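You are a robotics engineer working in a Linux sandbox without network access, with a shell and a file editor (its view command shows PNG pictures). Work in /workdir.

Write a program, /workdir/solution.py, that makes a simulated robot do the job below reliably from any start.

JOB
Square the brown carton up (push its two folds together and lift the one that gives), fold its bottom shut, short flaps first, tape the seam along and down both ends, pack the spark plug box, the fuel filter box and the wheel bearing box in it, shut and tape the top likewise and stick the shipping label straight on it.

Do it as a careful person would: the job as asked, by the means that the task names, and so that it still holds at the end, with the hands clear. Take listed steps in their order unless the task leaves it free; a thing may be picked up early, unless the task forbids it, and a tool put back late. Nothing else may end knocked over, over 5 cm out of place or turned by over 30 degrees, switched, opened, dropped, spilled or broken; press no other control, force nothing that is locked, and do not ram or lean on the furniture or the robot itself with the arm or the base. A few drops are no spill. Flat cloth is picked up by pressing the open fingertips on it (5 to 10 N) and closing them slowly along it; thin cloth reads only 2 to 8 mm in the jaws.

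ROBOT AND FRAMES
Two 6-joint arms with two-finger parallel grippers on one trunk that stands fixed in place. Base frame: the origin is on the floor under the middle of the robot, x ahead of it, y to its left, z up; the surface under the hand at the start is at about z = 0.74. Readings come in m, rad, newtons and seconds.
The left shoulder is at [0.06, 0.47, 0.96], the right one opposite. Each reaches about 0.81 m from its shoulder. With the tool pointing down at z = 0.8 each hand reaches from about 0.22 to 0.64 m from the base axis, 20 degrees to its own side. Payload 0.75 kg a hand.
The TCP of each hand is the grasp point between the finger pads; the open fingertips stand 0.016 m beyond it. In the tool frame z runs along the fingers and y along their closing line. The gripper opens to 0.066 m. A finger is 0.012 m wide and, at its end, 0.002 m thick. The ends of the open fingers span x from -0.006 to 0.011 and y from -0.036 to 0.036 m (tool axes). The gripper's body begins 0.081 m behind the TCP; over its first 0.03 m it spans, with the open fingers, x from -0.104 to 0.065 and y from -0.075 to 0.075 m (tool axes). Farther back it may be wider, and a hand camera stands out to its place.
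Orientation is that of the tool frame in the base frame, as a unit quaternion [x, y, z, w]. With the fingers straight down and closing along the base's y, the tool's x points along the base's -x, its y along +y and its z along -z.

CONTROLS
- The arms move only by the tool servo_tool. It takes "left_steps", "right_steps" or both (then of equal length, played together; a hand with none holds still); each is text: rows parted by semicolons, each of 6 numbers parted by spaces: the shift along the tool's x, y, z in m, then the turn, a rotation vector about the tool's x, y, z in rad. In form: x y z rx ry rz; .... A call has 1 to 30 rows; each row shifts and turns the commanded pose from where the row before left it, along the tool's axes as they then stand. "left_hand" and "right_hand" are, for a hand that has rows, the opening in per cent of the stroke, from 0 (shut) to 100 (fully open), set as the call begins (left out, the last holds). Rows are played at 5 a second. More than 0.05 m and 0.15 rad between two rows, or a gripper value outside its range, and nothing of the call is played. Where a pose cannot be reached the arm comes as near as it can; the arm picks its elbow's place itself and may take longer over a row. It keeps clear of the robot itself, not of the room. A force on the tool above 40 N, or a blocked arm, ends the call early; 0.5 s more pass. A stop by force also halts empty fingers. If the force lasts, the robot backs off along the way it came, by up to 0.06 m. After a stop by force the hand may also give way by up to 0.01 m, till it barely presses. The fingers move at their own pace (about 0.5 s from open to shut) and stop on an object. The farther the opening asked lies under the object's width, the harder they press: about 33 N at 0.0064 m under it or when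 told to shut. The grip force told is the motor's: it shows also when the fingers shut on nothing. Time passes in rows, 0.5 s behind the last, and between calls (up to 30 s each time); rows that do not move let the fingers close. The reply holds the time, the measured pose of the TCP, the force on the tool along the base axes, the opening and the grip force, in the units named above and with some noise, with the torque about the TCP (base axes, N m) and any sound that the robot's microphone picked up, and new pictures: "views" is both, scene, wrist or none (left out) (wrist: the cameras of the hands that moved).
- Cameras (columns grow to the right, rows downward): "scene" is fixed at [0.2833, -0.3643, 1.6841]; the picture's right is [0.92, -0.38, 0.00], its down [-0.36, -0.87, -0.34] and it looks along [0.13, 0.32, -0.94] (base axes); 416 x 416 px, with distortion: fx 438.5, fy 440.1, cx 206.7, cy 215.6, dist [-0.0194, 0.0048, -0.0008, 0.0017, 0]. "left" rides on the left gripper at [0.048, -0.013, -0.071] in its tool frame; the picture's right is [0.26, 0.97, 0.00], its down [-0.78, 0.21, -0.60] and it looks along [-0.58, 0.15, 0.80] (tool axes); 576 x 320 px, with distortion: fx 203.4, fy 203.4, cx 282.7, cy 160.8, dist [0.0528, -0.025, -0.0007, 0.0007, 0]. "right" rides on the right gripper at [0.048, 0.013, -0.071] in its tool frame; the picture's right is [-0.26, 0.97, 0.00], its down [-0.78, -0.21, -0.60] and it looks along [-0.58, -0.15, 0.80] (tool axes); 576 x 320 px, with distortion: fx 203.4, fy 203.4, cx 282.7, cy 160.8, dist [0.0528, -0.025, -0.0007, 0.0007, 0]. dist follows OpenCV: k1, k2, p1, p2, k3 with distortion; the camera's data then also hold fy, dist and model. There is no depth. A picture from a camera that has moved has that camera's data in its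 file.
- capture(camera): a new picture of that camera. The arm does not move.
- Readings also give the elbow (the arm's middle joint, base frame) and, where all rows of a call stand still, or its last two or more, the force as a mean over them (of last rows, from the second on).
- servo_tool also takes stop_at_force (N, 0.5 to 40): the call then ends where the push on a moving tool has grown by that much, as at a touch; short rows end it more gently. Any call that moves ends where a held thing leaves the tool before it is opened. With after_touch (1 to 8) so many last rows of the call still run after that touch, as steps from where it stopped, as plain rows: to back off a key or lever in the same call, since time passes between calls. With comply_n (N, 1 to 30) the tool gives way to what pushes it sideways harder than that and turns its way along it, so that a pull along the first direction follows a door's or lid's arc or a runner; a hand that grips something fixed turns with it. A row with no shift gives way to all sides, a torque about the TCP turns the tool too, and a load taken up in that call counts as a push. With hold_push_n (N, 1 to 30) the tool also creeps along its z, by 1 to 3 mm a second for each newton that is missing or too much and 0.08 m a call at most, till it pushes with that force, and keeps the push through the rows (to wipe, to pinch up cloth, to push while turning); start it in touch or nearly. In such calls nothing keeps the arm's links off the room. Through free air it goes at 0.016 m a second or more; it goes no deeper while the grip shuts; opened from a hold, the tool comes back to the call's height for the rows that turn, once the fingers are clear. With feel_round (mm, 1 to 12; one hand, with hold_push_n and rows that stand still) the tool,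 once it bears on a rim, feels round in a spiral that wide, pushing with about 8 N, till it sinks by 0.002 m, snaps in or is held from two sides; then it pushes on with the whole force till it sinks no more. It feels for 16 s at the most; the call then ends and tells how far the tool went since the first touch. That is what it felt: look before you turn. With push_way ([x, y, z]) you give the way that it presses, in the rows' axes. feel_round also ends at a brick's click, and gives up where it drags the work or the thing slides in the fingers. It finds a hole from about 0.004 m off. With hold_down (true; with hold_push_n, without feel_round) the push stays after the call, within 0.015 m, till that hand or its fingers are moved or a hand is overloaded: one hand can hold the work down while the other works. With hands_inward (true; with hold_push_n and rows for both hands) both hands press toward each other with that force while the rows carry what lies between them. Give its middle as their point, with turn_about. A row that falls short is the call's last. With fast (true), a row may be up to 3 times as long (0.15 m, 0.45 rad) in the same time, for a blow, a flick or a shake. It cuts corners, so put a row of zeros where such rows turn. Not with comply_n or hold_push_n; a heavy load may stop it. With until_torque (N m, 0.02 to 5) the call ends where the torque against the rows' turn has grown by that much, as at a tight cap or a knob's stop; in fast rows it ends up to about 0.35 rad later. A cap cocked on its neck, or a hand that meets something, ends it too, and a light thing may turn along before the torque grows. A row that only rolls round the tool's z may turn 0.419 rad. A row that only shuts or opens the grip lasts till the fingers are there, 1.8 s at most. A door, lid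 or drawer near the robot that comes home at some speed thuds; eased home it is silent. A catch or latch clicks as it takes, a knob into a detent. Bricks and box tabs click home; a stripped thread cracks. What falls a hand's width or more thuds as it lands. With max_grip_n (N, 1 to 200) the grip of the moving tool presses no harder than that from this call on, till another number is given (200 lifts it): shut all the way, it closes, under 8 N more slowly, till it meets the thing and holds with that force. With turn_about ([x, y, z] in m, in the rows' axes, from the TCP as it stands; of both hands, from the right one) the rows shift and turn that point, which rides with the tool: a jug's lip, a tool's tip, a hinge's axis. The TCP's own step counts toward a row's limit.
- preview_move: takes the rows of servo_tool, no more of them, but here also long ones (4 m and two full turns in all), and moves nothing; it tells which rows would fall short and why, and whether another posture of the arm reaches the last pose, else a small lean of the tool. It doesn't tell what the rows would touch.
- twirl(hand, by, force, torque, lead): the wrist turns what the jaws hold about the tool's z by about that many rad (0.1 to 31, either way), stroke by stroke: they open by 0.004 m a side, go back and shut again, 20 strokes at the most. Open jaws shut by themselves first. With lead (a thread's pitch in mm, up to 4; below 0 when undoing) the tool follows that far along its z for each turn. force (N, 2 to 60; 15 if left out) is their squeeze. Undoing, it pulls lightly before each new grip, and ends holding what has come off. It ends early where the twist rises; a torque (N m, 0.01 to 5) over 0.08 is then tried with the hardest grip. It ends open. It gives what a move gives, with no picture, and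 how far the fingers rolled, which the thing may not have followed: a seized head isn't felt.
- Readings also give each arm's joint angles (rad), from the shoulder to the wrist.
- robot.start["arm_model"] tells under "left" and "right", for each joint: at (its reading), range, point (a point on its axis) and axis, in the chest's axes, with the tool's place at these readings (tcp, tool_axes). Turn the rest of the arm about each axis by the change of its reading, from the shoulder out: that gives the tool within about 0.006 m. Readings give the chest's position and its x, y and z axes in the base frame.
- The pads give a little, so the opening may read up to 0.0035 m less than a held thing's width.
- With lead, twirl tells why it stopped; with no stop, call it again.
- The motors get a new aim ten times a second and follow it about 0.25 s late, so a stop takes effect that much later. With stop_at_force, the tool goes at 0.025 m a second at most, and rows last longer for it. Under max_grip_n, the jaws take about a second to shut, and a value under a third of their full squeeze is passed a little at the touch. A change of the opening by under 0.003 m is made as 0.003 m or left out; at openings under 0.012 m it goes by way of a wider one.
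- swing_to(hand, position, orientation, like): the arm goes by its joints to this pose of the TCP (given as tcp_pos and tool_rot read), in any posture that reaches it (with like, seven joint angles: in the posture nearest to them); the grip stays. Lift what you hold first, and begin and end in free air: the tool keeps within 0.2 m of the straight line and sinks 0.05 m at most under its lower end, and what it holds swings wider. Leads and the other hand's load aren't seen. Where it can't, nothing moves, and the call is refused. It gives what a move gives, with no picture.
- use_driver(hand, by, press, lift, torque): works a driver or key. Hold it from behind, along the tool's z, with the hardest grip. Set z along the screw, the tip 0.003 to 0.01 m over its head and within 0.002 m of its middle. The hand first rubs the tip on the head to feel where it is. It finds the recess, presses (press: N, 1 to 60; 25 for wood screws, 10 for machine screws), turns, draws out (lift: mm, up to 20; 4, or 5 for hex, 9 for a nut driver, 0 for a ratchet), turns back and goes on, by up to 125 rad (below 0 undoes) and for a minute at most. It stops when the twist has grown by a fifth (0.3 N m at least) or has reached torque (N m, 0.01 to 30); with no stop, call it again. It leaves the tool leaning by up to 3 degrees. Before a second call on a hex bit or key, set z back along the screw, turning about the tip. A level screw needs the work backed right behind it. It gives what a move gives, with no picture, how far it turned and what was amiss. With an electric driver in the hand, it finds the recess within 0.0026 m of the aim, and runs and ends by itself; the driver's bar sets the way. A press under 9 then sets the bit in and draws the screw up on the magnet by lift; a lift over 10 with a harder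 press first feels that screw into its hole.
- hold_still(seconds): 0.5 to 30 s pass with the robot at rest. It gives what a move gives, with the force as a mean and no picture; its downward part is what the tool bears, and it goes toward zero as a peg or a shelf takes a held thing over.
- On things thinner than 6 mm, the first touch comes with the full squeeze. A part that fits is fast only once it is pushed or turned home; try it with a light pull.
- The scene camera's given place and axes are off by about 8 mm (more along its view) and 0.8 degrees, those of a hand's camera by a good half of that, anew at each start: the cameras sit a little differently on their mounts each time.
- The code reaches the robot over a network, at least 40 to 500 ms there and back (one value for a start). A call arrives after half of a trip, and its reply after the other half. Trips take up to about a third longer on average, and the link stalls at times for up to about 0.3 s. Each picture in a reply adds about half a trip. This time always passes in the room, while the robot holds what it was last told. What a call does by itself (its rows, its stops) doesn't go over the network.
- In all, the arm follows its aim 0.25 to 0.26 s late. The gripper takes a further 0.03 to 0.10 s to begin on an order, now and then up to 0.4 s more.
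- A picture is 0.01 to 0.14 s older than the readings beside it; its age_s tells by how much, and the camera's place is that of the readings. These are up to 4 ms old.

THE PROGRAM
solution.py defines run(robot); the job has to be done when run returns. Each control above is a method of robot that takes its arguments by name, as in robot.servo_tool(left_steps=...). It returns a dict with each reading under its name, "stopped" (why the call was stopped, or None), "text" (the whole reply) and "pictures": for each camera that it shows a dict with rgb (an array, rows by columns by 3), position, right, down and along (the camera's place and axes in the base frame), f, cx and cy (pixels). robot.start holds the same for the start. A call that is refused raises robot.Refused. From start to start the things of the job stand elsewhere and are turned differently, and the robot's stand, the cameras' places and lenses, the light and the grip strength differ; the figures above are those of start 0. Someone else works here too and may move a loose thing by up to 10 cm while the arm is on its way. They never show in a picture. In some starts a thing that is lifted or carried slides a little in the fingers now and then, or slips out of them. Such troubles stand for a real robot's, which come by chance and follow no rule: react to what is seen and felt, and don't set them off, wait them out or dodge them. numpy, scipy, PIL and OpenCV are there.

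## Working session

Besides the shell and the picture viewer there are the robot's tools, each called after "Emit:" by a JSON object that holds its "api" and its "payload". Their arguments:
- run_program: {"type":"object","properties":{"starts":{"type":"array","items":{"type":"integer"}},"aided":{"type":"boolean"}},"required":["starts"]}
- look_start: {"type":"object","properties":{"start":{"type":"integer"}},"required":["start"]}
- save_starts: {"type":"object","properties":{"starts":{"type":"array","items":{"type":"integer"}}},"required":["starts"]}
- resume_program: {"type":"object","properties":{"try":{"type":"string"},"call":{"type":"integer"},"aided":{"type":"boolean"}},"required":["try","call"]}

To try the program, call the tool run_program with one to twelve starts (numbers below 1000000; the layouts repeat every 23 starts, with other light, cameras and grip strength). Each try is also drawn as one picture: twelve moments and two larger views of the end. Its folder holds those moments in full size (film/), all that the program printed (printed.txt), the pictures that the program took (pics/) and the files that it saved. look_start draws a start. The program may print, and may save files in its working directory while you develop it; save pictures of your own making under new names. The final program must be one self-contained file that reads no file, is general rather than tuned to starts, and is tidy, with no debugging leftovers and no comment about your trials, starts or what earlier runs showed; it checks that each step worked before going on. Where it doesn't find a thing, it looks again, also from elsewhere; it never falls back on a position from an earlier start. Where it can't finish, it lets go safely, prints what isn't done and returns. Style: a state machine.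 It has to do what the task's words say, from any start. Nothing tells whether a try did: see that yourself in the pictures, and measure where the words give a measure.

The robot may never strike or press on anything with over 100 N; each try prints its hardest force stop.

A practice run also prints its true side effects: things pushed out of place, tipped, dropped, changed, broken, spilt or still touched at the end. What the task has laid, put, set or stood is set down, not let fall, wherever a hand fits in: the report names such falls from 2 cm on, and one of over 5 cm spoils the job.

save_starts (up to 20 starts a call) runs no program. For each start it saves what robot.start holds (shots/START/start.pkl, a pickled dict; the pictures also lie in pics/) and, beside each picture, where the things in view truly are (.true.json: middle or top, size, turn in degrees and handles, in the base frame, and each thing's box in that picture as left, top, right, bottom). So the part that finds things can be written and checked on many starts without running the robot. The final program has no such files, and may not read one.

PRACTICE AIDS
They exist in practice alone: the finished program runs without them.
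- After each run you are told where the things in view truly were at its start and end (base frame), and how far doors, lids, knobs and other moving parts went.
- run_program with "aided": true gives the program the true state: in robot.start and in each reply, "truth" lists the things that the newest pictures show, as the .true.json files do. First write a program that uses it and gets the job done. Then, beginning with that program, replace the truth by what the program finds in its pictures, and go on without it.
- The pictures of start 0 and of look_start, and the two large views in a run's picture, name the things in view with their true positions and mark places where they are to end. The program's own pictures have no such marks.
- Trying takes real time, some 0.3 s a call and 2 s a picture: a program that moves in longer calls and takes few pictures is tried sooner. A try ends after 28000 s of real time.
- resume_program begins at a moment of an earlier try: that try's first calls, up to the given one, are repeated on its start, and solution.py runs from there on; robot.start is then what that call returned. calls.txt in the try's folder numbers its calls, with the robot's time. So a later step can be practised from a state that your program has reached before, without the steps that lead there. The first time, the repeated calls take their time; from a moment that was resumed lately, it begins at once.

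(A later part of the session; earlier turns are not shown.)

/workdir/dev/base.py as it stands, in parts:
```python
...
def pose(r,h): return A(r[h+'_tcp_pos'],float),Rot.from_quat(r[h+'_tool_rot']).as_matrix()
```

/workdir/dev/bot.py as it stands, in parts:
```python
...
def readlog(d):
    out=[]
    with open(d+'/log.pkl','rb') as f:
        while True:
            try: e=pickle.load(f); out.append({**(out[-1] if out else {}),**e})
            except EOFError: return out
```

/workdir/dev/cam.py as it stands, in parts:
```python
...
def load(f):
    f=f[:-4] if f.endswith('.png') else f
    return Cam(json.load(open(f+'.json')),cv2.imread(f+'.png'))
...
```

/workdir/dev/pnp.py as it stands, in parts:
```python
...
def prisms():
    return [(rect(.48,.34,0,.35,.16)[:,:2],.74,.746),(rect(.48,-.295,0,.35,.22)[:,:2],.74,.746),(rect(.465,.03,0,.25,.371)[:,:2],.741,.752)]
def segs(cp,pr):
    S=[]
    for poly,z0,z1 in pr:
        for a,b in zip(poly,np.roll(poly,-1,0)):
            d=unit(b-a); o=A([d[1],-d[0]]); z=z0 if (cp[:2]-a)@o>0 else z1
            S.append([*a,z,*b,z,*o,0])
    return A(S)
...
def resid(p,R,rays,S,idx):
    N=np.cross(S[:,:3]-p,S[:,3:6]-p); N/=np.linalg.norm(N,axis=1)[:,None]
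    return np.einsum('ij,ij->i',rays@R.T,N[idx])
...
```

```bash
cd /workdir; cat > dev/fit1.py <<'E'
from pnp import *
def axes(h,q):
    s=SG[h]; R0=Rz(s*q[0]); R1=R0@Ry(q[1]); e=SH[h]+R1@A([0.0596,0,0.3]); R2=R1@Ry(q[2]); w=e+R2[:,2]*0.3; R3=R2@Rz(s*q[3]); R4=R3@Ry(q[4])
    return A([SH[h],SH[h],e,w,w,w]),A([[0,0,s],R0[:,1],R0[:,1],s*R2[:,2],R3[:,1],s*R4[:,2]])
def grav(h,q):
    p,R,e,w=fk(h,q,True); P,Ax=axes(h,q)
    ms=[(0.8,SH[h]+(e-SH[h])*0.7,2),(0.32,e+(w-e)*0.35,3),(0.41,e+(w-e)*0.83,4),(0.12,w+R[:,2]*0.04,5),(0.6,w+R@A([-0.012,0,0.075]),6)]
    t=np.zeros(6)
    for m,c,k in ms: t[:k]+=np.einsum('ij,ij->i',np.cross(c-P[:k],[0,0,-9.81*m]),Ax[:k])
    return t
def data(d,h):
    out=[]
    for s in pickle.load(open(d+'/pnp.pkl','rb')):
        if s['h']!=h: continue
        e=s['e']; p,R=pose(e,h); q=q6(e,h); qc=ik(h,*e['cmd'][h])
        s.update(q=q,g=grav(h,q),dq=qc-q,T=(R.T@(s['cp']-p),R.T@s['cR']),S=segs(s['p'],prisms()))
        s['rays']=s['rays'][::5]; s['idx']=s['idx'][::5]; out.append(s)
    return out
GR={'off':(6,0.1),'cam':(6,0.01),'base':(6,0.01),'comp':(6,0.05),'sign':(6,0.02),'scale':(6,0.03),'dq':(6,1.0),'f':(3,0.02),'s1':(12,0.03)}
def model(h,s,P):
    q=s['q']+P['off']+P['comp']*s['g']+P['sign']*np.tanh(s['g']/0.1)+P['scale']*s['q']+P['dq']*s['dq']+P['s1'][:6]*np.sin(s['q'])+P['s1'][6:]*np.cos(s['q'])
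    p,R=fk(h,q); p=SH[h]+rv(P['base'][3:])@(p-SH[h])+P['base'][:3]; R=rv(P['base'][3:])@R
    return p+R@(s['T'][0]+P['cam'][:3]),R@rv(P['cam'][3:])@s['T'][1]
def fit(h,Ds,use):
    def unpack(x):
        P={k:np.zeros(n) for k,(n,_) in GR.items()}; i=0
        for k in use: n=GR[k][0]; P[k]=x[i:i+n]; i+=n
        return P
    sg=np.concatenate([np.full(*GR[k]) for k in use])
    def res(x):
        P=unpack(x); out=[]
        for s in Ds:
            r=s['rays'].copy(); r[:,:2]=r[:,:2]*(1+P['f'][0])+P['f'][1:]*r[:,2:]
            out.append(resid(*model(h,s,P),r,s['S'],s['idx'])*203)
        return out
    def f(x):
        r=np.concatenate(res(x)); return np.r_[np.sign(r)*np.sqrt(np.log1p(r*r/4))*2/3,x/sg]
    o=least_squares(f,np.zeros(len(sg)),method='lm'); r=res(o.x)
    return unpack(o.x),np.median([np.sqrt(np.mean(a**2)) for a in r]),np.sqrt(np.mean(np.concatenate(r)**2))
if __name__=='__main__':
  for d in sys.argv[1:]:
    for h in SH:
        Ds=data(d,h); print(d,h,'floor',np.median([s['rms']*203 for s in Ds]))
        for use in (['off','cam'],['off','cam','comp'],['off','cam','base'],['off','cam','sign'],['off','cam','dq'],['off','cam','scale'],['off','cam','f'],['off','cam','comp','sign','dq','base','scale']):
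            P,m,r=fit(h,Ds,use); print(use,'%.2f %.2f'%(m,r), *(['\n   %s %s'%(k,np.round(P[k]*1000,1)) for k in use] if len(use)in(2,7) else [np.round(P[use[-1]]*1000,1)]))
E
cd dev; time python3 fit1.py ../runs/005_start22 ../runs/005_start21
```

```text
../runs/005_start22 left floor 0.5800804232788908
['off', 'cam'] 0.78 0.82 
   off [ 14.1  -1.7   6.4 -26.7 -23.1  14.1] 
   cam [-1.8 -0.9 -3.9  2.6 -3.8  0.6]
['off', 'cam', 'comp'] 0.78 0.81 [ 0.   0.  -3.3  6.3 -0.2 16. ]
['off', 'cam', 'base'] 0.71 0.75 [-1.6 -1.7  3.   2.1 10.  -0.1]
['off', 'cam', 'sign'] 0.76 0.82 [ 0.  -0.1  0.2  0.8 -0.8  2.8]
['off', 'cam', 'dq'] 0.76 0.81 [196.7  -0.3 -20.   13.6 -11.9 104. ]
['off', 'cam', 'scale'] 0.77 0.81 [ 2.   1.  -0.5 -1.7 -1.2  0.7]
['off', 'cam', 'f'] 0.75 0.81 [-10.9   0.9  -4.8]
['off', 'cam', 'comp', 'sign', 'dq', 'base', 'scale'] 0.71 0.73 
   off [ 12.2  10.1  12.2 -29.  -23.1  11.4] 
   cam [-1.8 -1.6 -3.4  0.5 -4.1 -0.4] 
   comp [ 0.  -1.1 -2.6  9.5 11.9  1.3] 
   sign [ 0.   0.4  0.5 -1.1 -2.2  1.6] 
   dq [251.4   7.2 -18.2 144.  -26.7  49.1] 
   base [-2.6 -1.   4.4  2.1 10.  -0.1] 
   scale [-3.8 -1.1 -3.   1.2 -1.9  0.4]
../runs/005_start22 right floor 0.5981615577712618
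['off', 'cam'] 1.05 1.14 
   off [-28.6   1.6 -18.4  62.4  58.5  -7.1] 
   cam [-10.   -4.5  15.2   3.8 -10.2   1.6]
['off', 'cam', 'comp'] 1.01 1.12 [ 0.  -0.5 -4.7 -9.6  3.2 62.3]
['off', 'cam', 'base'] 0.76 0.83 [10.8 -3.1  2.4  8.3 16.6 -0.2]
['off', 'cam', 'sign'] 1.00 1.13 [ 0.   0.1 -0.7 -1.4 -0.1 10.8]
['off', 'cam', 'dq'] 1.01 1.14 [-131.2  -58.1   27.  -155.3  -57.8  166.4]
['off', 'cam', 'scale'] 0.92 1.05 [ -9.8 -10.1  -6.1   2.1  -2.    0.5]
['off', 'cam', 'f'] 1.01 1.14 [-5.9  2.   3.1]
['off', 'cam', 'comp', 'sign', 'dq', 'base', 'scale'] 0.73 0.77 
   off [-17.4  -4.6   3.9  64.8  56.9  -5.9] 
   cam [-9.4 -5.5 10.   1.  -9.1 -0.3] 
   comp [  0.   -0.6  -1.7 -25.2  -5.5  -2.6] 
   sign [ 0.  -0.2  0.2  2.7  0.3 -1.2] 
   dq [ 363.6  -12.8   58.  -216.1   31.3   28.3] 
   base [ 9.9 -2.7 -0.7  5.4 18.8 -0.2] 
   scale [-6.8 -0.2 -4.3  1.3  0.6  0.7]
../runs/005_start21 left floor 0.5937381557571129
['off', 'cam'] 0.78 0.83 
   off [ 22.9   5.4  -0.1 -53.7 -16.3  -8.7] 
   cam [ 3.7  4.4 -5.4 -7.4  8.  -0. ]
['off', 'cam', 'comp'] 0.78 0.82 [ 0.   0.2 -1.1  5.6 -4.2 16.9]
['off', 'cam', 'base'] 0.71 0.76 [-3.9 -3.3  1.8  3.5  0.9 -0.2]
['off', 'cam', 'sign'] 0.78 0.82 [ 0.   0.2 -0.   0.2 -1.8  3.7]
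['off', 'cam', 'dq'] 0.79 0.83 [ 76.6 -39.1 -36.3 -82.3 -39.5   1. ]
['off', 'cam', 'scale'] 0.79 0.82 [-0.1  1.9  0.2 -0.8  1.2  1. ]
['off', 'cam', 'f'] 0.77 0.83 [-7.3  0.8 -4.8]
['off', 'cam', 'comp', 'sign', 'dq', 'base', 'scale'] 0.70 0.73 
   off [ 17.   11.3  -0.2 -54.3 -22.8 -12.5] 
   cam [ 3.7  4.  -3.7 -9.3  6.3 -0.4] 
   comp [ 0.  -0.8 -1.2 22.1 16.  -1.4] 
   sign [ 0.   0.5 -0.  -1.7 -1.2 -2. ] 
   dq [ 163.6  -41.9  -51.4   44.6 -119.  -111.4] 
   base [-4.4 -3.1  2.6  3.7  0.7 -0.2] 
   scale [-2.1  2.4  0.2  4.1  3.4  1.1]
../runs/005_start21 right floor 0.5738978340552582
['off', 'cam'] 0.75 0.82 
   off [-5.8  4.7 -5.2  2.5 12.4 29. ] 
   cam [ 0.2  5.5 -2.8 -9.6 -0.9 -0.7]
['off', 'cam', 'comp'] 0.75 0.81 [ 0.  -0.3 -0.5 -8.5 -7.2 25.6]
['off', 'cam', 'base'] 0.73 0.79 [ 1.9 -0.8 -0.5  4.1 -1.8 -0. ]
['off', 'cam', 'sign'] 0.74 0.81 [ 0.   0.3 -0.2 -1.  -1.2  6.1]
['off', 'cam', 'dq'] 0.72 0.81 [ 14.1 -18.5  40.9 -58.6  66.2  12.5]
['off', 'cam', 'scale'] 0.77 0.80 [-3.2 -0.5 -0.1  1.5 -0.6  0.5]
['off', 'cam', 'f'] 0.76 0.81 [-0.9  2.7  4.7]
['off', 'cam', 'comp', 'sign', 'dq', 'base', 'scale'] 0.71 0.76 
   off [-2.1  8.3 -9.6  3.4 15.3 27.2] 
   cam [ 0.8  5.4 -6.1 -9.9 -1.   0.1] 
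   comp [  0.   -1.1   2.2  -6.8 -13.1  -2.6] 
   sign [ 0.   0.3 -0.4 -0.2 -0.4 -1.7] 
   dq [ 195.1  -23.6   30.2  -25.3   63.2 -111.7] 
   base [ 1.9 -0.6 -2.7  0.   2.6 -0. ] 
   scale [-3.7  4.9 -1.4  1.6 -1.7  0.9]
real	0m32.115s
user	0m32.099s
sys	0m0.200s
```

```bash
cd /workdir; cat > dev/fric.py <<'E'
from fit1 import *
for d in sys.argv[1:]:
  L=readlog(d)
  for h in SH:
    X=[]
    for a,e in zip(L[:-1],L[1:]):
        if e['call']=='swing_to' and e['kw']['hand']==h:
            q=q6(e,h); qc=ik(h,*e['cmd'][h]); P,Ax=axes(h,q); p,R=fk(h,q)
            tau=np.einsum('ij,ij->i',np.cross(p-P,e[h+'_ft_force'])+e[h+'_wrist_torque'],Ax)
            X.append([qc-q,q-q6(a,h),grav(h,q),tau])
    X=A(X); print(d,h)
    for j in range(6):
        ok=np.abs(X[:,1,j])>0.05; y=X[ok,0,j]/D; s=np.sign(X[ok,1,j]); g=X[ok,2,j]; t=X[ok,3,j]
        M=np.column_stack([g,s,s*np.abs(g)]); c=np.linalg.lstsq(M,y,rcond=None)[0]
        M2=np.column_stack([y,g]); c2=np.linalg.lstsq(M2,t,rcond=None)[0]
        print(j,'g range %.2f %.2f'%(g.min(),g.max()),'coef',np.round(c,3),'res %.2f of %.2f'%(np.std(y-M@c),np.std(y)),'| tau=',np.round(c2,3),'res %.2f of %.2f'%(np.std(t-M2@c2),np.std(t)))
E
cd dev; python3 fric.py ../runs/005_start22 ../runs/005_start21
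```

```text
../runs/005_start22 left
0 g range 0.00 0.00 coef [0.    0.167 0.   ] res 0.11 of 0.20 | tau= [-0.673  0.   ] res 0.53 of 0.54
1 g range 0.75 8.50 coef [-0.206  0.804  0.072] res 0.15 of 1.02 | tau= [0.223 0.141] res 0.50 of 0.63
2 g range 3.15 3.66 coef [-0.102  0.723 -0.068] res 0.22 of 0.54 | tau= [-5.    -0.478] res 1.36 of 3.01
3 g range -0.28 0.24 coef [-0.987  0.124  0.448] res 0.18 of 0.32 | tau= [-0.018  0.442] res 0.19 of 0.20
4 g range -0.08 0.26 coef [-0.715  0.435 -1.027] res 0.21 of 0.38 | tau= [0.903 1.73 ] res 2.01 of 2.03
5 g range -0.04 0.03 coef [ 0.005  0.268 -0.402] res 0.23 of 0.34 | tau= [-0.062  0.304] res 0.04 of 0.05
../runs/005_start22 right
0 g range 0.00 0.00 coef [0.    0.178 0.   ] res 0.07 of 0.19 | tau= [-0.531  0.   ] res 0.58 of 0.59
1 g range 1.06 8.67 coef [-0.203  0.704  0.054] res 0.10 of 0.82 | tau= [0.394 0.194] res 0.80 of 0.97
2 g range 2.74 3.71 coef [-0.098  0.735 -0.076] res 0.15 of 0.50 | tau= [-6.093 -0.48 ] res 1.17 of 3.26
3 g range -0.32 0.24 coef [-0.67   0.054  0.493] res 0.17 of 0.24 | tau= [ 0.109 -0.232] res 0.23 of 0.24
4 g range -0.28 0.31 coef [-0.918  0.267 -0.005] res 0.16 of 0.34 | tau= [2.641 3.603] res 1.93 of 2.10
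5 g range -0.03 0.05 coef [-2.254  0.267  2.28 ] res 0.22 of 0.38 | tau= [-0.063 -0.401] res 0.04 of 0.04
../runs/005_start21 left
0 g range 0.00 0.00 coef [0.    0.197 0.   ] res 0.07 of 0.21 | tau= [-1.108  0.   ] res 0.56 of 0.60
1 g range 0.73 8.52 coef [-0.2    0.651  0.07 ] res 0.15 of 0.88 | tau= [0.77  0.262] res 0.62 of 1.14
2 g range 3.16 3.66 coef [-0.102  0.327  0.074] res 0.25 of 0.64 | tau= [-5.472 -0.454] res 1.59 of 3.83
3 g range -0.28 0.24 coef [-0.33   0.119  0.858] res 0.17 of 0.29 | tau= [-0.199  0.07 ] res 0.28 of 0.29
4 g range -0.09 0.26 coef [-0.634  0.133  0.829] res 0.20 of 0.34 | tau= [0.915 2.518] res 2.42 of 2.40
5 g range -0.04 0.03 coef [-0.176  0.257  2.947] res 0.15 of 0.34 | tau= [-0.006  0.43 ] res 0.04 of 0.04
../runs/005_start21 right
0 g range 0.00 0.00 coef [0.    0.166 0.   ] res 0.10 of 0.19 | tau= [-0.133  0.   ] res 0.68 of 0.68
1 g range 1.07 8.64 coef [-0.211  0.632  0.101] res 0.14 of 1.00 | tau= [0.186 0.157] res 0.94 of 1.02
2 g range 2.74 3.71 coef [-0.111  0.913 -0.108] res 0.20 of 0.59 | tau= [-5.471 -0.504] res 1.33 of 3.43
3 g range -0.32 0.24 coef [-1.186  0.141 -0.001] res 0.23 of 0.34 | tau= [ 0.023 -0.33 ] res 0.27 of 0.27
4 g range -0.28 0.31 coef [-0.56   0.355 -0.663] res 0.20 of 0.36 | tau= [3.672 3.205] res 1.89 of 2.29
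5 g range -0.03 0.05 coef [2.224 0.246 6.014] res 0.28 of 0.46 | tau= [-0.049  0.161] res 0.04 of 0.05
```

```bash
mkdir -p /workdir/src; cd /workdir/src; cat > p1_core.py <<'E'
import math

import cv2
import numpy as np
from scipy import ndimage
from scipy.optimize import least_squares
from scipy.spatial.transform import Rotation

DEG = math.pi / 180
X, Y, Z = np.eye(3)
DOWN = np.diag([-1.0, 1.0, -1.0])
TABLE = 0.74
BOARD_TOP = TABLE + 0.006
TIP = 0.016                      # fingertips beyond the TCP
STROKE = 0.066


class Trouble(Exception):
    """A step did not work out."""


# ---------------------------------------------------------------- geometry

def vec(*a):
    return np.array(a, float)


def unit(v):
    v = np.asarray(v, float)
    return v / np.linalg.norm(v)


def wrap(a, period=2 * math.pi):
    return (a + period / 2) % period - period / 2


def turn(v):
    """Rotation matrix of a rotation vector."""
    return cv2.Rodrigues(np.asarray(v, float).copy())[0]


def rotvec(R):
    return Rotation.from_matrix(R).as_rotvec()


def rx(a):
    c, s = math.cos(a), math.sin(a)
    return np.array([[1, 0, 0], [0, c, -s], [0, s, c]])


def ry(a):
    c, s = math.cos(a), math.sin(a)
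    return np.array([[c, 0, s], [0, 1, 0], [-s, 0, c]])


def rz(a):
    c, s = math.cos(a), math.sin(a)
    return np.array([[c, -s, 0], [s, c, 0], [0, 0, 1]])


def aim(z, x):
    """Rotation whose z is given and whose x lies as near to the given one as it can."""
    z = unit(z)
    x = unit(x - z * (z @ x))
    return np.column_stack([x, np.cross(z, x), z])


class Pose:
    def __init__(self, p=(0, 0, 0), R=None):
        self.p = np.array(p, float)
        self.R = np.eye(3) if R is None else np.array(R, float)

    def __matmul__(self, other):
        if isinstance(other, Pose):
            return Pose(self.p + self.R @ other.p, self.R @ other.R)
        return np.asarray(other, float) @ self.R.T + self.p

    def inv(self):
        return Pose(-self.R.T @ self.p, self.R.T)

    def shifted(self, d):
        return Pose(self.p + d, self.R)

    def back(self, d):
        return self.shifted(-d * self.R[:, 2])

    def toward(self, other, t):
        return Pose(self.p + t * (other.p - self.p), self.R @ turn(t * rotvec(self.R.T @ other.R)))

    def gap(self, other):
        return np.linalg.norm(other.p - self.p), np.linalg.norm(rotvec(self.R.T @ other.R))

    @property
    def yaw(self):
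        return math.atan2(self.R[1, 0], self.R[0, 0])


def nudge(v):
    return Pose(v[:3], turn(v[3:6]))


def flat(x, y, yaw, z=0.0):
    return Pose((x, y, z), rz(yaw))


def tip_at(p, R):
    """Pose of the TCP that puts the middle of the fingertips at p."""
    return Pose(p, R).back(TIP)


# ---------------------------------------------------------------- arms

class Arm:
    """Kinematics of one arm, with the errors that the survey finds in its readings."""

    LIMITS = np.array([[-3.054, 3.054], [-1.815, 1.2217], [0.2, 3.106],
                       [-3.054, 3.054], [0.12, 2.199], [-3.054, 3.054]])
    UPPER, FORE, HAND = vec(0.0596, 0, 0.3), 0.3, 0.1998

    def __init__(self, name):
        self.name = name
        self.side = 1 if name == "left" else -1
        self.shoulder = vec(0.06, 0.47 * self.side, 0.96)
        self.errors = np.zeros(18)        # joint zeros, place of the base, seat of the camera
        self.q = self.goal = self.sent = None
        self.width = STROKE
        self.drift = np.zeros(6)          # what the model of sag and friction misses
        self.slack = np.zeros(6)          # side of its friction that each joint rests on
        self.anchored = False

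    def chain(self, q):
        """Nominal tool pose, and a point and the direction of each joint's axis."""
        s = -self.side
        R0 = rz(s * q[0])
        R1 = R0 @ ry(q[1])
        R2 = R1 @ ry(q[2])
        R3 = R2 @ rz(s * q[3])
        R4 = R3 @ ry(q[4])
        elbow = self.shoulder + R1 @ self.UPPER
        wrist = elbow + R2[:, 2] * self.FORE
        tool = Pose(wrist + R4[:, 2] * self.HAND, R4 @ rz(s * q[5]))
        points = np.array([self.shoulder, self.shoulder, elbow, wrist, wrist, wrist])
        axes = np.array([s * Z, R0[:, 1], R0[:, 1], s * R2[:, 2], R3[:, 1], s * R4[:, 2]])
        return tool, points, axes

    def base(self, errors):
        R = turn(errors[9:12])
        return Pose(self.shoulder + errors[6:9] - R @ self.shoulder, R)

    def fk(self, q, errors=None):
        errors = self.errors if errors is None else errors
        return self.base(errors) @ self.chain(q + errors[:6])[0]

    def ik(self, pose):
        """Joint readings that put the tool at the pose, or None."""
        return self.solve(self.base(self.errors).inv() @ pose, self.errors[:6])

    def solve(self, pose, zeros=0.0):
        s = -self.side
        w = pose.p - pose.R[:, 2] * self.HAND - self.shoulder
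        upper, crook = np.linalg.norm(self.UPPER), math.atan2(self.UPPER[0], self.UPPER[2])
        c = (w @ w - upper ** 2 - self.FORE ** 2) / (2 * upper * self.FORE)
        if abs(c) > 1:
            return None
        bend, swing = math.acos(c), math.atan2(w[1], w[0])
        lean = (math.atan2(math.hypot(w[0], w[1]), w[2]) - crook
                - math.atan2(self.FORE * math.sin(bend), upper + self.FORE * c))
        M = (rz(swing) @ ry(lean + bend + crook)).T @ pose.R
        return vec(s * swing, lean, bend + crook, s * math.atan2(M[1, 2], M[0, 2]),
                   math.acos(min(1.0, max(-1.0, M[2, 2]))), s * math.atan2(M[2, 1], -M[2, 0])) - zeros

    def room(self, pose):
        """Angle left before the nearest joint stop; below 0 if the pose is out of reach."""
        q = self.ik(pose)
        if q is None:
            return -1.0
        return float(np.minimum(q - self.LIMITS[:, 0], self.LIMITS[:, 1] - q).min())

    def give(self, q):
        """Sag and friction band of each joint, in rad."""
        tool, points, axes = self.chain(q)
        elbow, wrist = points[2], points[3]
        load = np.zeros(6)
        for mass, centre, borne in ((0.8, 0.3 * self.shoulder + 0.7 * elbow, 2),
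                                    (0.73, 0.38 * elbow + 0.62 * wrist, 3),
                                    (0.72, wrist + tool.R @ vec(-0.01, 0, 0.069), 6)):
            moments = np.cross(centre - points[:borne], -9.81 * mass * Z)
            load[:borne] += (moments * axes[:borne]).sum(1)
        sag = vec(0, 0.205, 0.103, 0.8, 0.7, 0) * load
        band = vec(0.18, 0.68 + 0.07 * abs(load[1]), 0.5, 0.17, 0.3, 0.27)
        return sag * DEG, band * DEG

    def command(self, q):
        """Nominal pose to ask for, so that the joints come to rest at q."""
        self.slack = np.clip(self.slack + (q - self.goal) / (0.25 * DEG), -1, 1)
        self.goal = q
        sag, band = self.give(q)
        return self.chain(q - sag + band * self.slack + self.drift)[0]

    def row(self, q):
        pose = self.command(q)
        step = self.sent.inv() @ pose
        self.sent = pose
        return np.r_[step.p, rotvec(step.R)]

    @property
    def pose(self):
        return self.fk(self.q)

    @property
    def target(self):
        return self.fk(self.goal)


# ---------------------------------------------------------------- cameras

class View:
    """One picture with the pose of its camera."""

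    def __init__(self, picture, arm=None):
        self.rgb = np.asarray(picture["rgb"])
        self.focal = vec(picture["f"], picture.get("fy", picture["f"]))
        self.centre = vec(picture["cx"], picture["cy"])
        self.dist = np.asarray(picture.get("dist", np.zeros(5)), float)
        u, _, v = np.linalg.svd(np.column_stack([picture[k] for k in ("right", "down", "along")]))
        self.told = self.pose = Pose(picture["position"], u @ v)
        self.arm = arm
        if arm is not None:
            self.q, self.width = arm.q.copy(), arm.width
            self.seat = arm.chain(self.q)[0].inv() @ self.told

    def placed(self, errors):
        if self.arm is None:
            return self.told @ nudge(errors)
        return self.arm.fk(self.q, errors) @ self.seat @ nudge(errors[12:])

    def project(self, points):
        """Pixels of the points; those behind or far beside the camera land outside the picture."""
        local = (np.asarray(points, float).reshape(-1, 3) - self.pose.p) @ self.pose.R
        x, y = (local[:, :2] / np.maximum(local[:, 2:], 1e-4)).T
        r2 = np.minimum(x * x + y * y, 3.0)
        k1, k2, p1, p2, k3 = self.dist
        gain = 1 + r2 * (k1 + r2 * (k2 + r2 * k3))
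        uv = np.column_stack([x * gain + 2 * p1 * x * y + p2 * (r2 + 2 * x * x),
                              y * gain + 2 * p2 * x * y + p1 * (r2 + 2 * y * y)])
        uv[local[:, 2] < 0.005] = -1e4
        return np.clip(uv * self.focal + self.centre, -1e4, 1e4)

    def sights(self, uv):
        """Unit rays through the pixels, in the camera's frame."""
        K = np.array([[self.focal[0], 0, self.centre[0]], [0, self.focal[1], self.centre[1]], [0, 0, 1]])
        n = cv2.undistortPoints(np.asarray(uv, float).reshape(-1, 1, 2), K, self.dist).reshape(-1, 2)
        rays = np.column_stack([n, np.ones(len(n))])
        return rays / np.linalg.norm(rays, axis=1, keepdims=True)

    def on_level(self, uv, z):
        rays = self.sights(uv) @ self.pose.R.T
        return self.pose.p + rays * ((z - self.pose.p[2]) / rays[:, 2:])

    def sample(self, image, points, shape):
        uv = self.project(points).reshape(*shape, 2).astype(np.float32)
        return cv2.remap(image, uv[..., 0], uv[..., 1], cv2.INTER_LINEAR)


# ---------------------------------------------------------------- motion

class Body:
    """Moves the arms along paths of true tool poses and takes pictures."""

    ROW = 0.2

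    def __init__(self, robot):
        self.robot = robot
        self.left, self.right = Arm("left"), Arm("right")
        self.arms = {"left": self.left, "right": self.right}
        self.scene_errors = np.zeros(6)
        self.read(robot.start)
        for arm in self.arms.values():
            self.reset(arm)

    def read(self, reply):
        for name, arm in self.arms.items():
            if name + "_tcp_pos" not in reply:
                continue
            arm.width = float(reply[name + "_grip_width"])
            arm.force = np.array(reply[name + "_ft_force"], float)
            q = np.delete(np.array(reply[name + "_joint angles"], float), 2)
            arm.q = q
        return reply

    def call(self, control, **arguments):
        try:
            return self.read(getattr(self.robot, control)(**arguments))
        except self.robot.Refused as refusal:
            raise Trouble(f"{control} was refused: {refusal}")

    @staticmethod
    def reset(arm):
        arm.goal, arm.sent = arm.q.copy(), arm.chain(arm.q)[0]
        arm.drift, arm.slack, arm.anchored = np.zeros(6), np.zeros(6), False

    def look(self, camera):
        picture = self.call("capture", camera=camera)
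        picture = picture["pictures"][camera] if "pictures" in picture else picture
        view = View(picture, self.arms.get(camera))
        view.pose = view.placed(self.scene_errors if view.arm is None else view.arm.errors)
        return view

    def swing(self, arm, pose):
        """Goes by the joints, in free air. This also fixes where the commanded pose is."""
        q = arm.ik(pose)
        if q is None:
            raise Trouble(f"the {arm.name} arm cannot reach a pose")
        arm.goal = arm.q.copy()
        asked = arm.command(q)
        try:
            reply = self.call("swing_to", hand=arm.name, position=asked.p.tolist(),
                              orientation=Rotation.from_matrix(asked.R).as_quat().tolist(),
                              like=np.insert(q, 2, 0.0).tolist())
        except Trouble:
            self.reset(arm)
            raise
        arm.sent, arm.anchored = asked, True
        self.check(reply, [arm])

    def check(self, reply, arms):
        if reply.get("stopped"):
            for arm in arms:
                self.reset(arm)
            raise Trouble(f"the move was stopped: {reply['stopped']}")

    def play(self, joints, **options):
        """Plays rows of joint readings; joints maps each moving arm to its rows."""
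        count = len(next(iter(joints.values())))
        for first in range(0, count, 30):
            steps = {}
            for arm, path in joints.items():
                rows = [arm.row(q) for q in path[first:first + 30]]
                steps[arm.name + "_steps"] = "; ".join(" ".join(f"{v:.6f}" for v in row) for row in rows)
            self.check(self.call("servo_tool", views="none", **steps, **options), joints)

    def move(self, paths, speed=0.12, spin=0.5, **options):
        """Follows straight lines through the poses; paths maps each moving arm to as many of them."""
        paths = {arm: [path] if isinstance(path, Pose) else list(path) for arm, path in paths.items()}
        joints = {arm: [] for arm in paths}
        last = {arm: arm.target for arm in paths}
        for goals in zip(*paths.values()):
            gaps = [last[arm].gap(goal) for arm, goal in zip(paths, goals)]
            count = max(1, *(math.ceil(max(d / speed, a / spin) / self.ROW - 1e-6) for d, a in gaps))
            for arm, goal in zip(paths, goals):
                for i in range(1, count + 1):
                    pose = last[arm].toward(goal, i / count)
                    q = arm.ik(pose)
                    if arm.room(pose) < 0 or abs(q - (joints[arm] or [arm.goal])[-1]).max() > 1.0:
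                        raise Trouble(f"the {arm.name} arm cannot follow a path near {pose.p.round(3)}")
                    joints[arm].append(q)
                last[arm] = goal
        self.play(joints, **options)

    def settle(self, *arms, within=0.0015, tries=3):
        """Takes up what sag and friction have left, in free air."""
        for _ in range(tries):
            off = [arm for arm in arms if arm.pose.gap(arm.target)[0] > within]
            if not off:
                return
            for arm in off:
                miss = arm.goal - arm.q
                far = abs(miss) > 0.12 * DEG
                onward = far & (np.sign(miss) * arm.slack > 0.5)
                arm.drift += np.where(onward, miss, 0.0)
                arm.slack = np.where(far, np.sign(miss), arm.slack)
            self.play({arm: [arm.goal] for arm in off})

    def grip(self, arm, width, force=200):
        """Sets the opening and waits for the fingers."""
        self.play({arm: [arm.goal] * 3}, max_grip_n=force,
                  **{arm.name + "_hand": float(np.clip(100 * width / STROKE, 0, 100))})
E
cat > p2_survey.py <<'E'


# ---------------------------------------------------------------- colours and edges

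def ratios(view):
    """Brightness, and log ratios of red to green and green to blue, for each pixel."""
    if not hasattr(view, "ratios"):
        r, g, b = np.moveaxis(cv2.GaussianBlur(view.rgb.astype(np.float32), (0, 0), 1.0) + 4, 2, 0)
        view.ratios = g - 4, np.log(r / g), np.log(g / b)
    return view.ratios


def table_mask(view):
    light, rg, gb = ratios(view)
    return (rg < -0.07) & (gb > -0.1) & (gb < 0.35) & (light > 35)


def tan_mask(view):
    light, rg, gb = ratios(view)
    return (rg > 0.07) & (rg < 0.45) & (gb > 0.15) & (gb < 0.8) & (light > 45)


def pick(image, uv):
    return ndimage.map_coordinates(image, [uv[:, 1], uv[:, 0]], order=1, output=np.float32)


def ridge_points(image, least):
    """Sub-pixel places where the image rises most steeply, and the way it rises there."""
    gx, gy = (cv2.GaussianBlur(cv2.Sobel(image, cv2.CV_32F, i, 1 - i) / 8, (0, 0), 0.7) for i in (1, 0))
    slope = np.hypot(gx, gy)
    v, u = np.nonzero(slope > least)
    uv, peak = np.column_stack([u, v]).astype(float), slope[v, u]
    way = np.column_stack([gx[v, u], gy[v, u]]) / peak[:, None]
    before, after = pick(slope, uv - way), pick(slope, uv + way)
    keep = (peak > before) & (peak >= after)
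    uv += way * (0.5 * (before - after) / np.minimum(before - 2 * peak + after, -1e-9))[:, None]
    return uv[keep], way[keep]


def tan_edges(view):
    """Rays to the border between card or wood and the table, and its inward normals."""
    r, g, _ = np.moveaxis(cv2.GaussianBlur(view.rgb.astype(np.float32), (0, 0), 1.0), 2, 0)
    uv, way = ridge_points((r - g) / cv2.GaussianBlur(r + g + 8, (0, 0), 3), 0.018)
    keep = ((pick(tan_mask(view).astype(np.float32), uv + 3.5 * way) > 0.9)
            & (pick(table_mask(view).astype(np.float32), uv - 3.5 * way) > 0.9))
    if not keep.any():
        return np.zeros((0, 3)), np.zeros((0, 2))
    return view.sights(uv[keep][::3]), way[keep][::3]


# ---------------------------------------------------------------- survey

class Slab:
    """A flat tan rectangle on the table: the flat carton or a board."""

    def __init__(self, size, top, near, reach, yaws):
        self.size, self.top, self.near, self.reach, self.yaws = vec(*size), top, vec(*near), reach, yaws
        self.place = None

    def sides(self, place, eye):
        """Both ends and the outward normal of each side's outline, as seen from the eye."""
        frame = flat(*place)
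        corners = frame @ (np.array([[-1, -1, 0], [1, -1, 0], [1, 1, 0], [-1, 1, 0]]) * np.r_[self.size / 2, 0])
        normals = np.array([-Y, X, Y, -X]) @ frame.R.T
        level = np.where(((eye - corners) * normals).sum(1) > 0, TABLE + 0.001, self.top)[:, None] * Z
        return corners + level, np.roll(corners, -1, 0) + level, normals


class Plan:
    """A level grid of points over the table."""

    def __init__(self, low, high, step):
        self.step = step
        self.xs, self.ys = (np.arange(a, b, step) for a, b in zip(low, high))
        self.x, self.y = np.meshgrid(self.xs, self.ys, indexing="ij")

    def warp(self, view, image, z):
        points = np.stack([self.x, self.y, np.full_like(self.x, z)], -1)
        return view.sample(image.astype(np.float32), points, self.x.shape)

    def box_kernel(self, size, yaw, rim):
        """Masks of a turned rectangle and of a rim round it."""
        n = int((math.hypot(*size) / 2 + rim) / self.step) + 1
        x, y = np.meshgrid(*[np.arange(-n, n + 1) * self.step] * 2, indexing="ij")
        c, s = math.cos(yaw), math.sin(yaw)
        out = np.maximum(abs(c * x + s * y) - size[0] / 2, abs(c * y - s * x) - size[1] / 2)
        return (out <= 0).astype(np.float32), ((out > 0) & (out < rim)).astype(np.float32), out

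    def best(self, score, allowed):
        i = np.unravel_index(np.argmax(np.where(allowed, score, -np.inf)), score.shape)
        return score[i], self.x[i], self.y[i]


def correlate(image, kernel):
    return cv2.filter2D(image, -1, kernel, borderType=cv2.BORDER_CONSTANT)


def guess_slabs(views, slabs):
    """Rough places of the slabs, from a plan of tan and table votes."""
    plan = Plan((0.1, -0.7), (0.9, 0.7), 0.005)
    tan = sum(plan.warp(v, tan_mask(v), BOARD_TOP) for v in views)
    table = sum(plan.warp(v, table_mask(v), BOARD_TOP) for v in views)
    bare = table / (tan + table + 0.5)
    for slab in slabs:
        allowed = np.hypot(plan.x - slab.near[0], plan.y - slab.near[1]) < slab.reach
        found = []
        for yaw in np.arange(*slab.yaws, 3) * DEG:
            inside, rim, out = plan.box_kernel(slab.size, yaw, 0.02)
            border = inside * (out > -0.02)
            score = (correlate(bare, rim / rim.sum() - inside / inside.sum() - border / border.sum())
                     + correlate(tan / (tan + table + 0.5), border / border.sum()))
            found.append((*plan.best(score, allowed), yaw))
        score, *slab.place = max(found)
        if score < 0.5:
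            raise Trouble("the flat carton and the two boards were not all seen")


def outlines(slabs, places, eye):
    return [np.vstack(part) for part in zip(*(s.sides(p, eye) for s, p in zip(slabs, places)))]


def side_planes(start, end, eye):
    normals = np.cross(start - eye, end - eye)
    return normals / np.linalg.norm(normals, axis=1, keepdims=True)


def match_sides(pose, rays, inward, sides, gate):
    """For each edge ray the side that it belongs to, or -1."""
    start, end, outward = sides
    planes = side_planes(start, end, pose.p)
    planes *= -np.sign((planes * outward).sum(1))[:, None]
    rays = rays @ pose.R.T
    hits = pose.p + rays * ((BOARD_TOP - pose.p[2]) / np.minimum(rays[:, 2:], -1e-3))
    along = ((hits[:, None] - start) * (end - start)).sum(2) / ((end - start) ** 2).sum(1)
    facing = (planes @ pose.R)[:, :2]
    facing /= np.linalg.norm(facing, axis=1, keepdims=True)
    miss = abs(rays @ planes.T)
    miss[(abs(along - 0.5) > 0.48 + gate) | (inward @ facing.T < 0.9)] = np.inf
    return np.where(miss.min(1) < gate, miss.argmin(1), -1)


def calibrate(body, views, slabs):
    """Fits the errors of both arms and all cameras, and the slabs' places, to the edges in the views."""
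    arm_spread = np.r_[0.02, 0.01, 0.012, 0.05, 0.04, 0.025, [0.005] * 3, 0.006, 0.01, 0.002, [0.005] * 3, [0.006] * 3]
    spread = np.r_[arm_spread, arm_spread, 0.005, 0.005, 0.012, [0.009] * 3, [1.0] * 3 * len(slabs)]
    spans = {body.left: slice(0, 18), body.right: slice(18, 36), None: slice(36, 42)}
    prior = np.r_[np.zeros(42), np.ravel([s.place for s in slabs])]
    edges = [tan_edges(v) for v in views]

    def misses(x, view, rays, which):
        pose = view.placed(x[spans[view.arm]])
        start, end, _ = outlines(slabs, x[42:].reshape(-1, 3), view.told.p)
        return ((rays @ pose.R.T) * side_planes(start, end, pose.p)[which]).sum(1) * view.focal[0]

    x = prior.copy()
    for gate in (30, 24, 18, 13, 9, 6, 4, 3, 2.5, 2.5):
        H, g = np.diag(spread ** -2), (x - prior) / spread ** 2
        shares = []
        for view, (rays, inward) in zip(views, edges):
            view.pose = view.placed(x[spans[view.arm]])
            sides = outlines(slabs, x[42:].reshape(-1, 3), view.pose.p)
            which = match_sides(view.pose, rays, inward, sides, gate / view.focal[0])
            shares.append(((which >= 0).sum(), len(which)))
            rays, which = rays[which >= 0], which[which >= 0]
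            r = misses(x, view, rays, which)
            columns = np.r_[np.arange(42)[spans[view.arm]], 42:len(x)]
            J = np.column_stack([misses(x + 1e-5 * np.eye(len(x))[c], view, rays, which) - r for c in columns]) / 1e-5
            weight = 0.15 / (1 + (3 * r / gate) ** 2) / (gate / 2.5) ** 2
            H[np.ix_(columns, columns)] += J.T @ (J * weight[:, None])
            g[columns] += J.T @ (weight * r)
        x -= np.linalg.solve(H, g)
    for arm in body.arms.values():
        arm.errors = x[spans[arm]].copy()
    body.scene_errors = x[36:42].copy()
    for view in views:
        view.pose = view.placed(x[spans[view.arm]])
    for slab, place in zip(slabs, x[42:].reshape(-1, 3)):
        slab.place = place
    return np.array(shares)


def make_slabs():
    return [Slab((0.25, 0.371), TABLE + 0.012, (0.45, 0.02), 0.16, (-45, 46)),
            Slab((0.35, 0.16), BOARD_TOP, (0.48, 0.35), 0.2, (-90, 90)),
            Slab((0.35, 0.22), BOARD_TOP, (0.45, -0.32), 0.2, (-90, 90))]
E
cd /workdir; cat > dev/load.py <<'E'
import glob,pickle,json,time,os,sys
for _f in sorted(glob.glob('/workdir/src/p*.py')): exec(compile(open(_f).read(),_f,'exec'))
np.set_printoptions(precision=4,suppress=True,linewidth=170)
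def readlog(d):
    out=[]
    with open(d+'/log.pkl','rb') as f:
        while True:
            try: e=pickle.load(f); out.append({**(out[-1] if out else {}),**e})
            except EOFError: return out
class Fake:
    class Refused(Exception): pass
    def __init__(s,start): s.start=start
def logviews(d,body=None):
    L=readlog(d); body=body or Body(Fake(L[0])); V=[]
    for e in L:
        body.read(e)
        for c,p in e['pics'].items():
            v=View({**p,'rgb':cv2.imread(d+'/'+p['file'])[...,::-1].copy()},body.arms.get(c)); v.file=p['file']; v.e=e
            v.pose=v.placed(body.scene_errors if v.arm is None else v.arm.errors); V.append(v)
    return body,V
E
cat > dev/t1.py <<'E'
from load import *
for d in ['../runs/005_start22','../runs/005_start21']:
    body,V=logviews(d); S=make_slabs(); t=time.time(); guess_slabs(V,S); print(time.time()-t,[np.round(s.place,3) for s in S])
    sh=calibrate(body,V,S); print(time.time()-t,[np.round(s.place,4) for s in S],sh.sum(0))
    for a in body.arms.values(): print(np.round(a.errors*1000,1))
    print(body.scene_errors*1000)
E
cd dev; python3 t1.py
```

```text
1.935547113418579 [array([0.465, 0.04 , 0.052]), array([0.47 , 0.345, 0.052]), array([ 0.455, -0.135,  1.414])]
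10.962156295776367 [array([ 0.4575,  0.0326, -0.0002]), array([ 0.4745,  0.3443, -0.0093]), array([ 0.4068, -0.2271,  1.5679])] [18614 25097]
[ 15.3  -4.    1.7 -29.6 -22.2   9.3  -6.7   5.    3.3   0.3  12.   -0.2  -1.3   3.4  -1.6  -2.3  -2.3  -2.8]
[-24.7  -3.1  -8.1  63.6  56.4  -5.2   2.5  -2.2   1.2  16.6  23.9  -0.3  -2.9   1.2  15.9  -8.4   1.7   0.4]
[  2.3423  -4.4769   1.2927 -16.4427  10.3838   2.5127]
2.0363709926605225 [array([0.46 , 0.03 , 0.052]), array([0.475, 0.34 , 0.052]), array([ 0.48, -0.29,  0.  ])]
11.529179334640503 [array([0.4634, 0.0328, 0.0053]), array([ 0.4796,  0.3446, -0.0062]), array([ 0.4774, -0.293 , -0.0027])] [23367 26817]
[ 19.5   1.8  -1.1 -54.2 -18.1 -13.2  -4.2   3.5   2.4   2.9   3.7  -0.2   5.4   0.6  -4.4   6.4   7.5   5.8]
[-5.1  2.9 -0.5  3.7 11.5 26.   0.2  1.8  0.5  3.8  1.5 -0.1  5.3  0.4 -3.8  1.7  6.7  6.8]
[  6.2085   2.0071 -10.8669  -1.2703  -3.4398   0.9927]
```

```bash
cd /workdir/dev; cat > t2.py <<'E'
from load import *
import pnp
S=pickle.load(open('../runs/005_start21/pnp.pkl','rb'))
body,V=logviews('../runs/005_start21'); V={v.file:v for v in V}
plan=Plan((0.28,-0.45),(0.68,0.45),0.0006); acc=[]
for s in S:
    if s['h']=='scene' or s['n']<650: continue
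    v=V[s['file']]; v.pose=Pose(s['p'],s['R'])
    g=plan.warp(v,v.rgb,0.752); ok=plan.warp(v,ratios(v)[0]>45,0.752)>0.99
    m=np.median(g[ok&(g[...,0]>g[...,1]*1.1)],0); g=g/m*[200,160,110]; g[~ok]=np.nan; acc.append(g.astype(np.float16))
im=np.nan_to_num(np.nanmedian(np.array(acc[:36]),0)).astype(np.float32).clip(0,255).astype(np.uint8)[::-1,::-1,::-1].copy()
for x in np.arange(0.3,0.68,0.05): cv2.putText(im,'-%.2f'%x,(0,int((plan.xs[-1]-x)/plan.step)+4),0,0.4,(0,255,255))
for y in np.arange(-0.4,0.45,0.05): u=int((plan.ys[-1]-y)/plan.step); cv2.putText(im,'%.2f'%y,(u-14,22),0,0.4,(0,255,255)); cv2.line(im,(u,0),(u,8),(0,255,255))
cv2.imwrite('../v/a.png',im)
E
python3 t2.py 2>&1 | tail -3
```

```text
(no output)
```

View /workdir/v/a.png

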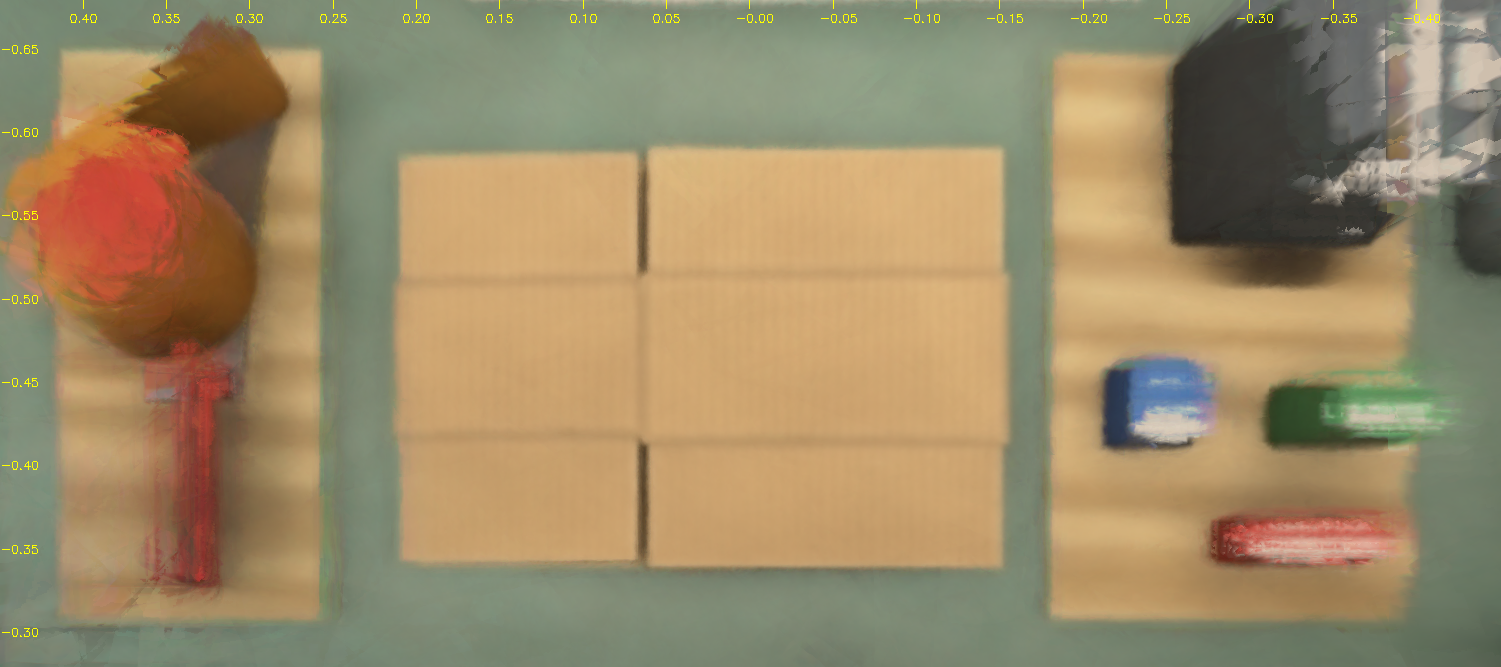

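```bash
cd /workdir/src; python3 - <<'E'
s=open('p2_survey.py').read()
a=s.index('class Slab:'); b=s.index('class Plan:')
s=s[:a]+'''class Slab:
    """A flat tan thing on the table: the flat carton or a board.

    Each stretch of its outline is given as: outward normal, from and to along the side, and the
    distance out and height of its upper and of its lower edge.
    """

    def __init__(self, size, stretches, near, reach, yaws):
        self.size, self.near, self.reach, self.yaws = size, near, reach, yaws
        self.normals = np.array([s[0] for s in stretches])
        self.figures = np.array([s[1:] for s in stretches])
        self.place = None

    def sides(self, place, eye):
        """Both ends and the outward normal of each stretch, as seen from the eye."""
        frame = flat(*place, TABLE)
        eye = frame.inv() @ eye
        first, last, out1, z1, out2, z2 = self.figures.T
        out = self.normals @ eye
        upper = (out1 - out) / (eye[2] - z1) > (out2 - out) / (eye[2] - z2)
        middle = self.normals * np.where(upper, out1, out2)[:, None] + np.where(upper, z1, z2)[:, None] * Z
        along = abs(self.normals[:, [1, 0, 2]])
        return (frame @ (middle + along * first[:, None]), frame @ (middle + along * last[:, None]),
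                self.normals @ frame.R.T)


def board(size, near):
    a, b = size[0] / 2, size[1] / 2
    stretches = [(n, -along, along, out, 0.006, out, 0.0005) for n, out, along in
                 ((X, a, b), (-X, a, b), (Y, b, a), (-Y, b, a))]
    return Slab(size, stretches, near, 0.16, (-90, 90))


def flat_carton():
    stretches = [(Y, -0.045, 0.045, 0.185, 0.006, 0.185, 0.0005), (-Y, -0.045, 0.045, 0.185, 0.012, 0.185, 0.005)]
    for n in (X, -X):
        flap = sorted(n[0] * vec(0.055, 0.12))
        stretches += [(n, 0.04, 0.18, 0.1225, 0.009, 0.1258, 0.002), (n, -0.03, 0.03, 0.1258, 0.012, 0.1258, 0.0005),
                      (n, -0.18, -0.04, 0.1258, 0.012, 0.1225, 0.003),
                      (Y, *flap, 0.182, 0.006, 0.182, 0.0005), (-Y, *flap, 0.182, 0.012, 0.182, 0.005)]
    return Slab((0.252, 0.366), stretches, (0.45, 0.02), 0.16, (-45, 46))


'''+s[b:]
s=s[:s.index('def make_slabs')]+'''def make_slabs():
    return [flat_carton(), board((0.35, 0.16), (0.48, 0.35)), board((0.35, 0.22), (0.45, -0.32))]
'''
s=s.replace('''    bare = table / (tan + table + 0.5)
    for slab in slabs:''','''    bare, wood = table / (tan + table + 0.5), tan / (tan + table + 0.5)
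    for slab in slabs:''').replace("correlate(tan / (tan + table + 0.5), border","correlate(wood, border")
s=s.replace('''            raise Trouble("the flat carton and the two boards were not all seen")
''','''            raise Trouble("the flat carton and the two boards were not all seen")
        local = flat(*slab.place).inv() @ np.stack([plan.x, plan.y, 0 * plan.x], -1)
        taken = (abs(local[..., :2]) < vec(*slab.size) / 2).all(-1)
        bare[taken], wood[taken] = 0.5, 0.0
''')
s=s.replace("miss[(abs(along - 0.5) > 0.48 + gate) |","miss[(abs(along - 0.5) > 0.5 + 0.3 * gate / np.linalg.norm(end - start, axis=1))\n         |")
open('p2_survey.py','w').write(s)
E
cd ../dev; cat >> t1.py <<'E'
    R={}
    for v in V:
        rays,inw=tan_edges(v); sd=outlines(S,[s.place for s in S],v.pose.p); w=match_sides(v.pose,rays,inw,sd,3/v.focal[0])
        pl=side_planes(sd[0],sd[1],v.pose.p); pl*=np.sign((pl*sd[2]).sum(1))[:,None]
        for r,i in zip(rays@v.pose.R.T,w):
            if i>=0 and v.arm: R.setdefault(i,[]).append(r@pl[i]*v.focal[0])
    print({int(i):(len(r),round(float(np.mean(r)),1)) for i,r in sorted(R.items())}, np.std(np.concatenate(list(R.values()))))
    pickle.dump((body.left.errors,body.right.errors,body.scene_errors),open(d+'/cal.pkl','wb'))
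E
python3 t1.py
```

```text
1.8933987617492676 [array([0.465, 0.035, 0.052]), array([0.47 , 0.345, 0.052]), array([ 0.49 , -0.29 , -0.052])]
7.947940826416016 [array([ 0.4605,  0.0287, -0.0055]), array([ 0.4776,  0.3373, -0.0072]), array([ 0.4742, -0.2957, -0.0034])] [22633 25097]
[ 15.1   2.6  -1.8 -29.1 -20.5  10.6  -4.   -2.2   0.9   1.5   6.9  -0.2  -2.3   2.6  -2.4  -5.6  -0.4  -1.5]
[-23.6  -0.9  -8.3  64.2  57.5  -3.7   4.1  -1.    2.6   3.1  12.7  -0.2  -2.6   1.5  15.4  -8.5   1.3  -0.3]
[-3.1919  0.593   6.9473 -8.7499 19.9316  2.0274]
{0: (750, 0.1), 1: (908, 0.2), 2: (1033, 0.4), 3: (468, 0.3), 4: (1207, 0.5), 5: (526, -0.1), 6: (608, -0.2), 7: (1345, 0.2), 8: (692, 0.1), 9: (1156, 0.5), 10: (554, -0.1), 11: (672, -0.3), 12: (381, -0.5), 13: (546, -0.2), 14: (822, -0.2), 15: (2372, -0.0), 16: (468, -0.5), 17: (1130, -0.1), 18: (2936, -0.0), 19: (1019, -0.0)} 0.43009073872351644
1.4124462604522705 [array([0.46, 0.03, 0.  ]), array([0.475, 0.34 , 0.052]), array([ 0.48, -0.29,  0.  ])]
7.326147794723511 [array([ 0.4653,  0.031 , -0.0032]), array([ 0.4816,  0.3401, -0.0042]), array([ 0.4795, -0.2934, -0.0024])] [23384 26817]
[ 19.2   7.7  -4.6 -53.9 -15.9 -12.2  -2.3  -1.6   0.4   4.9  -0.1  -0.2   4.8   0.1  -5.2   3.8   8.4   6.5]
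[-4.5  7.  -2.2  3.9 12.1 26.9  2.   2.9  1.1 -2.7 -2.2 -0.   5.6  0.7 -4.2  1.5  6.   6.1]
[ 0.9198  0.799  -5.3304 -3.1276  4.1964 -0.1234]
{0: (757, 0.1), 1: (938, 0.2), 2: (1122, 0.3), 3: (468, 0.3), 4: (1179, 0.4), 5: (513, -0.1), 6: (609, -0.1), 7: (1321, 0.3), 8: (729, 0.1), 9: (1154, 0.5), 10: (579, -0.1), 11: (664, -0.3), 12: (418, -0.5), 13: (542, -0.2), 14: (789, -0.3), 15: (2414, -0.1), 16: (513, -0.5), 17: (1054, -0.2), 18: (2863, -0.1), 19: (1127, -0.2)} 0.38700172686958006
```

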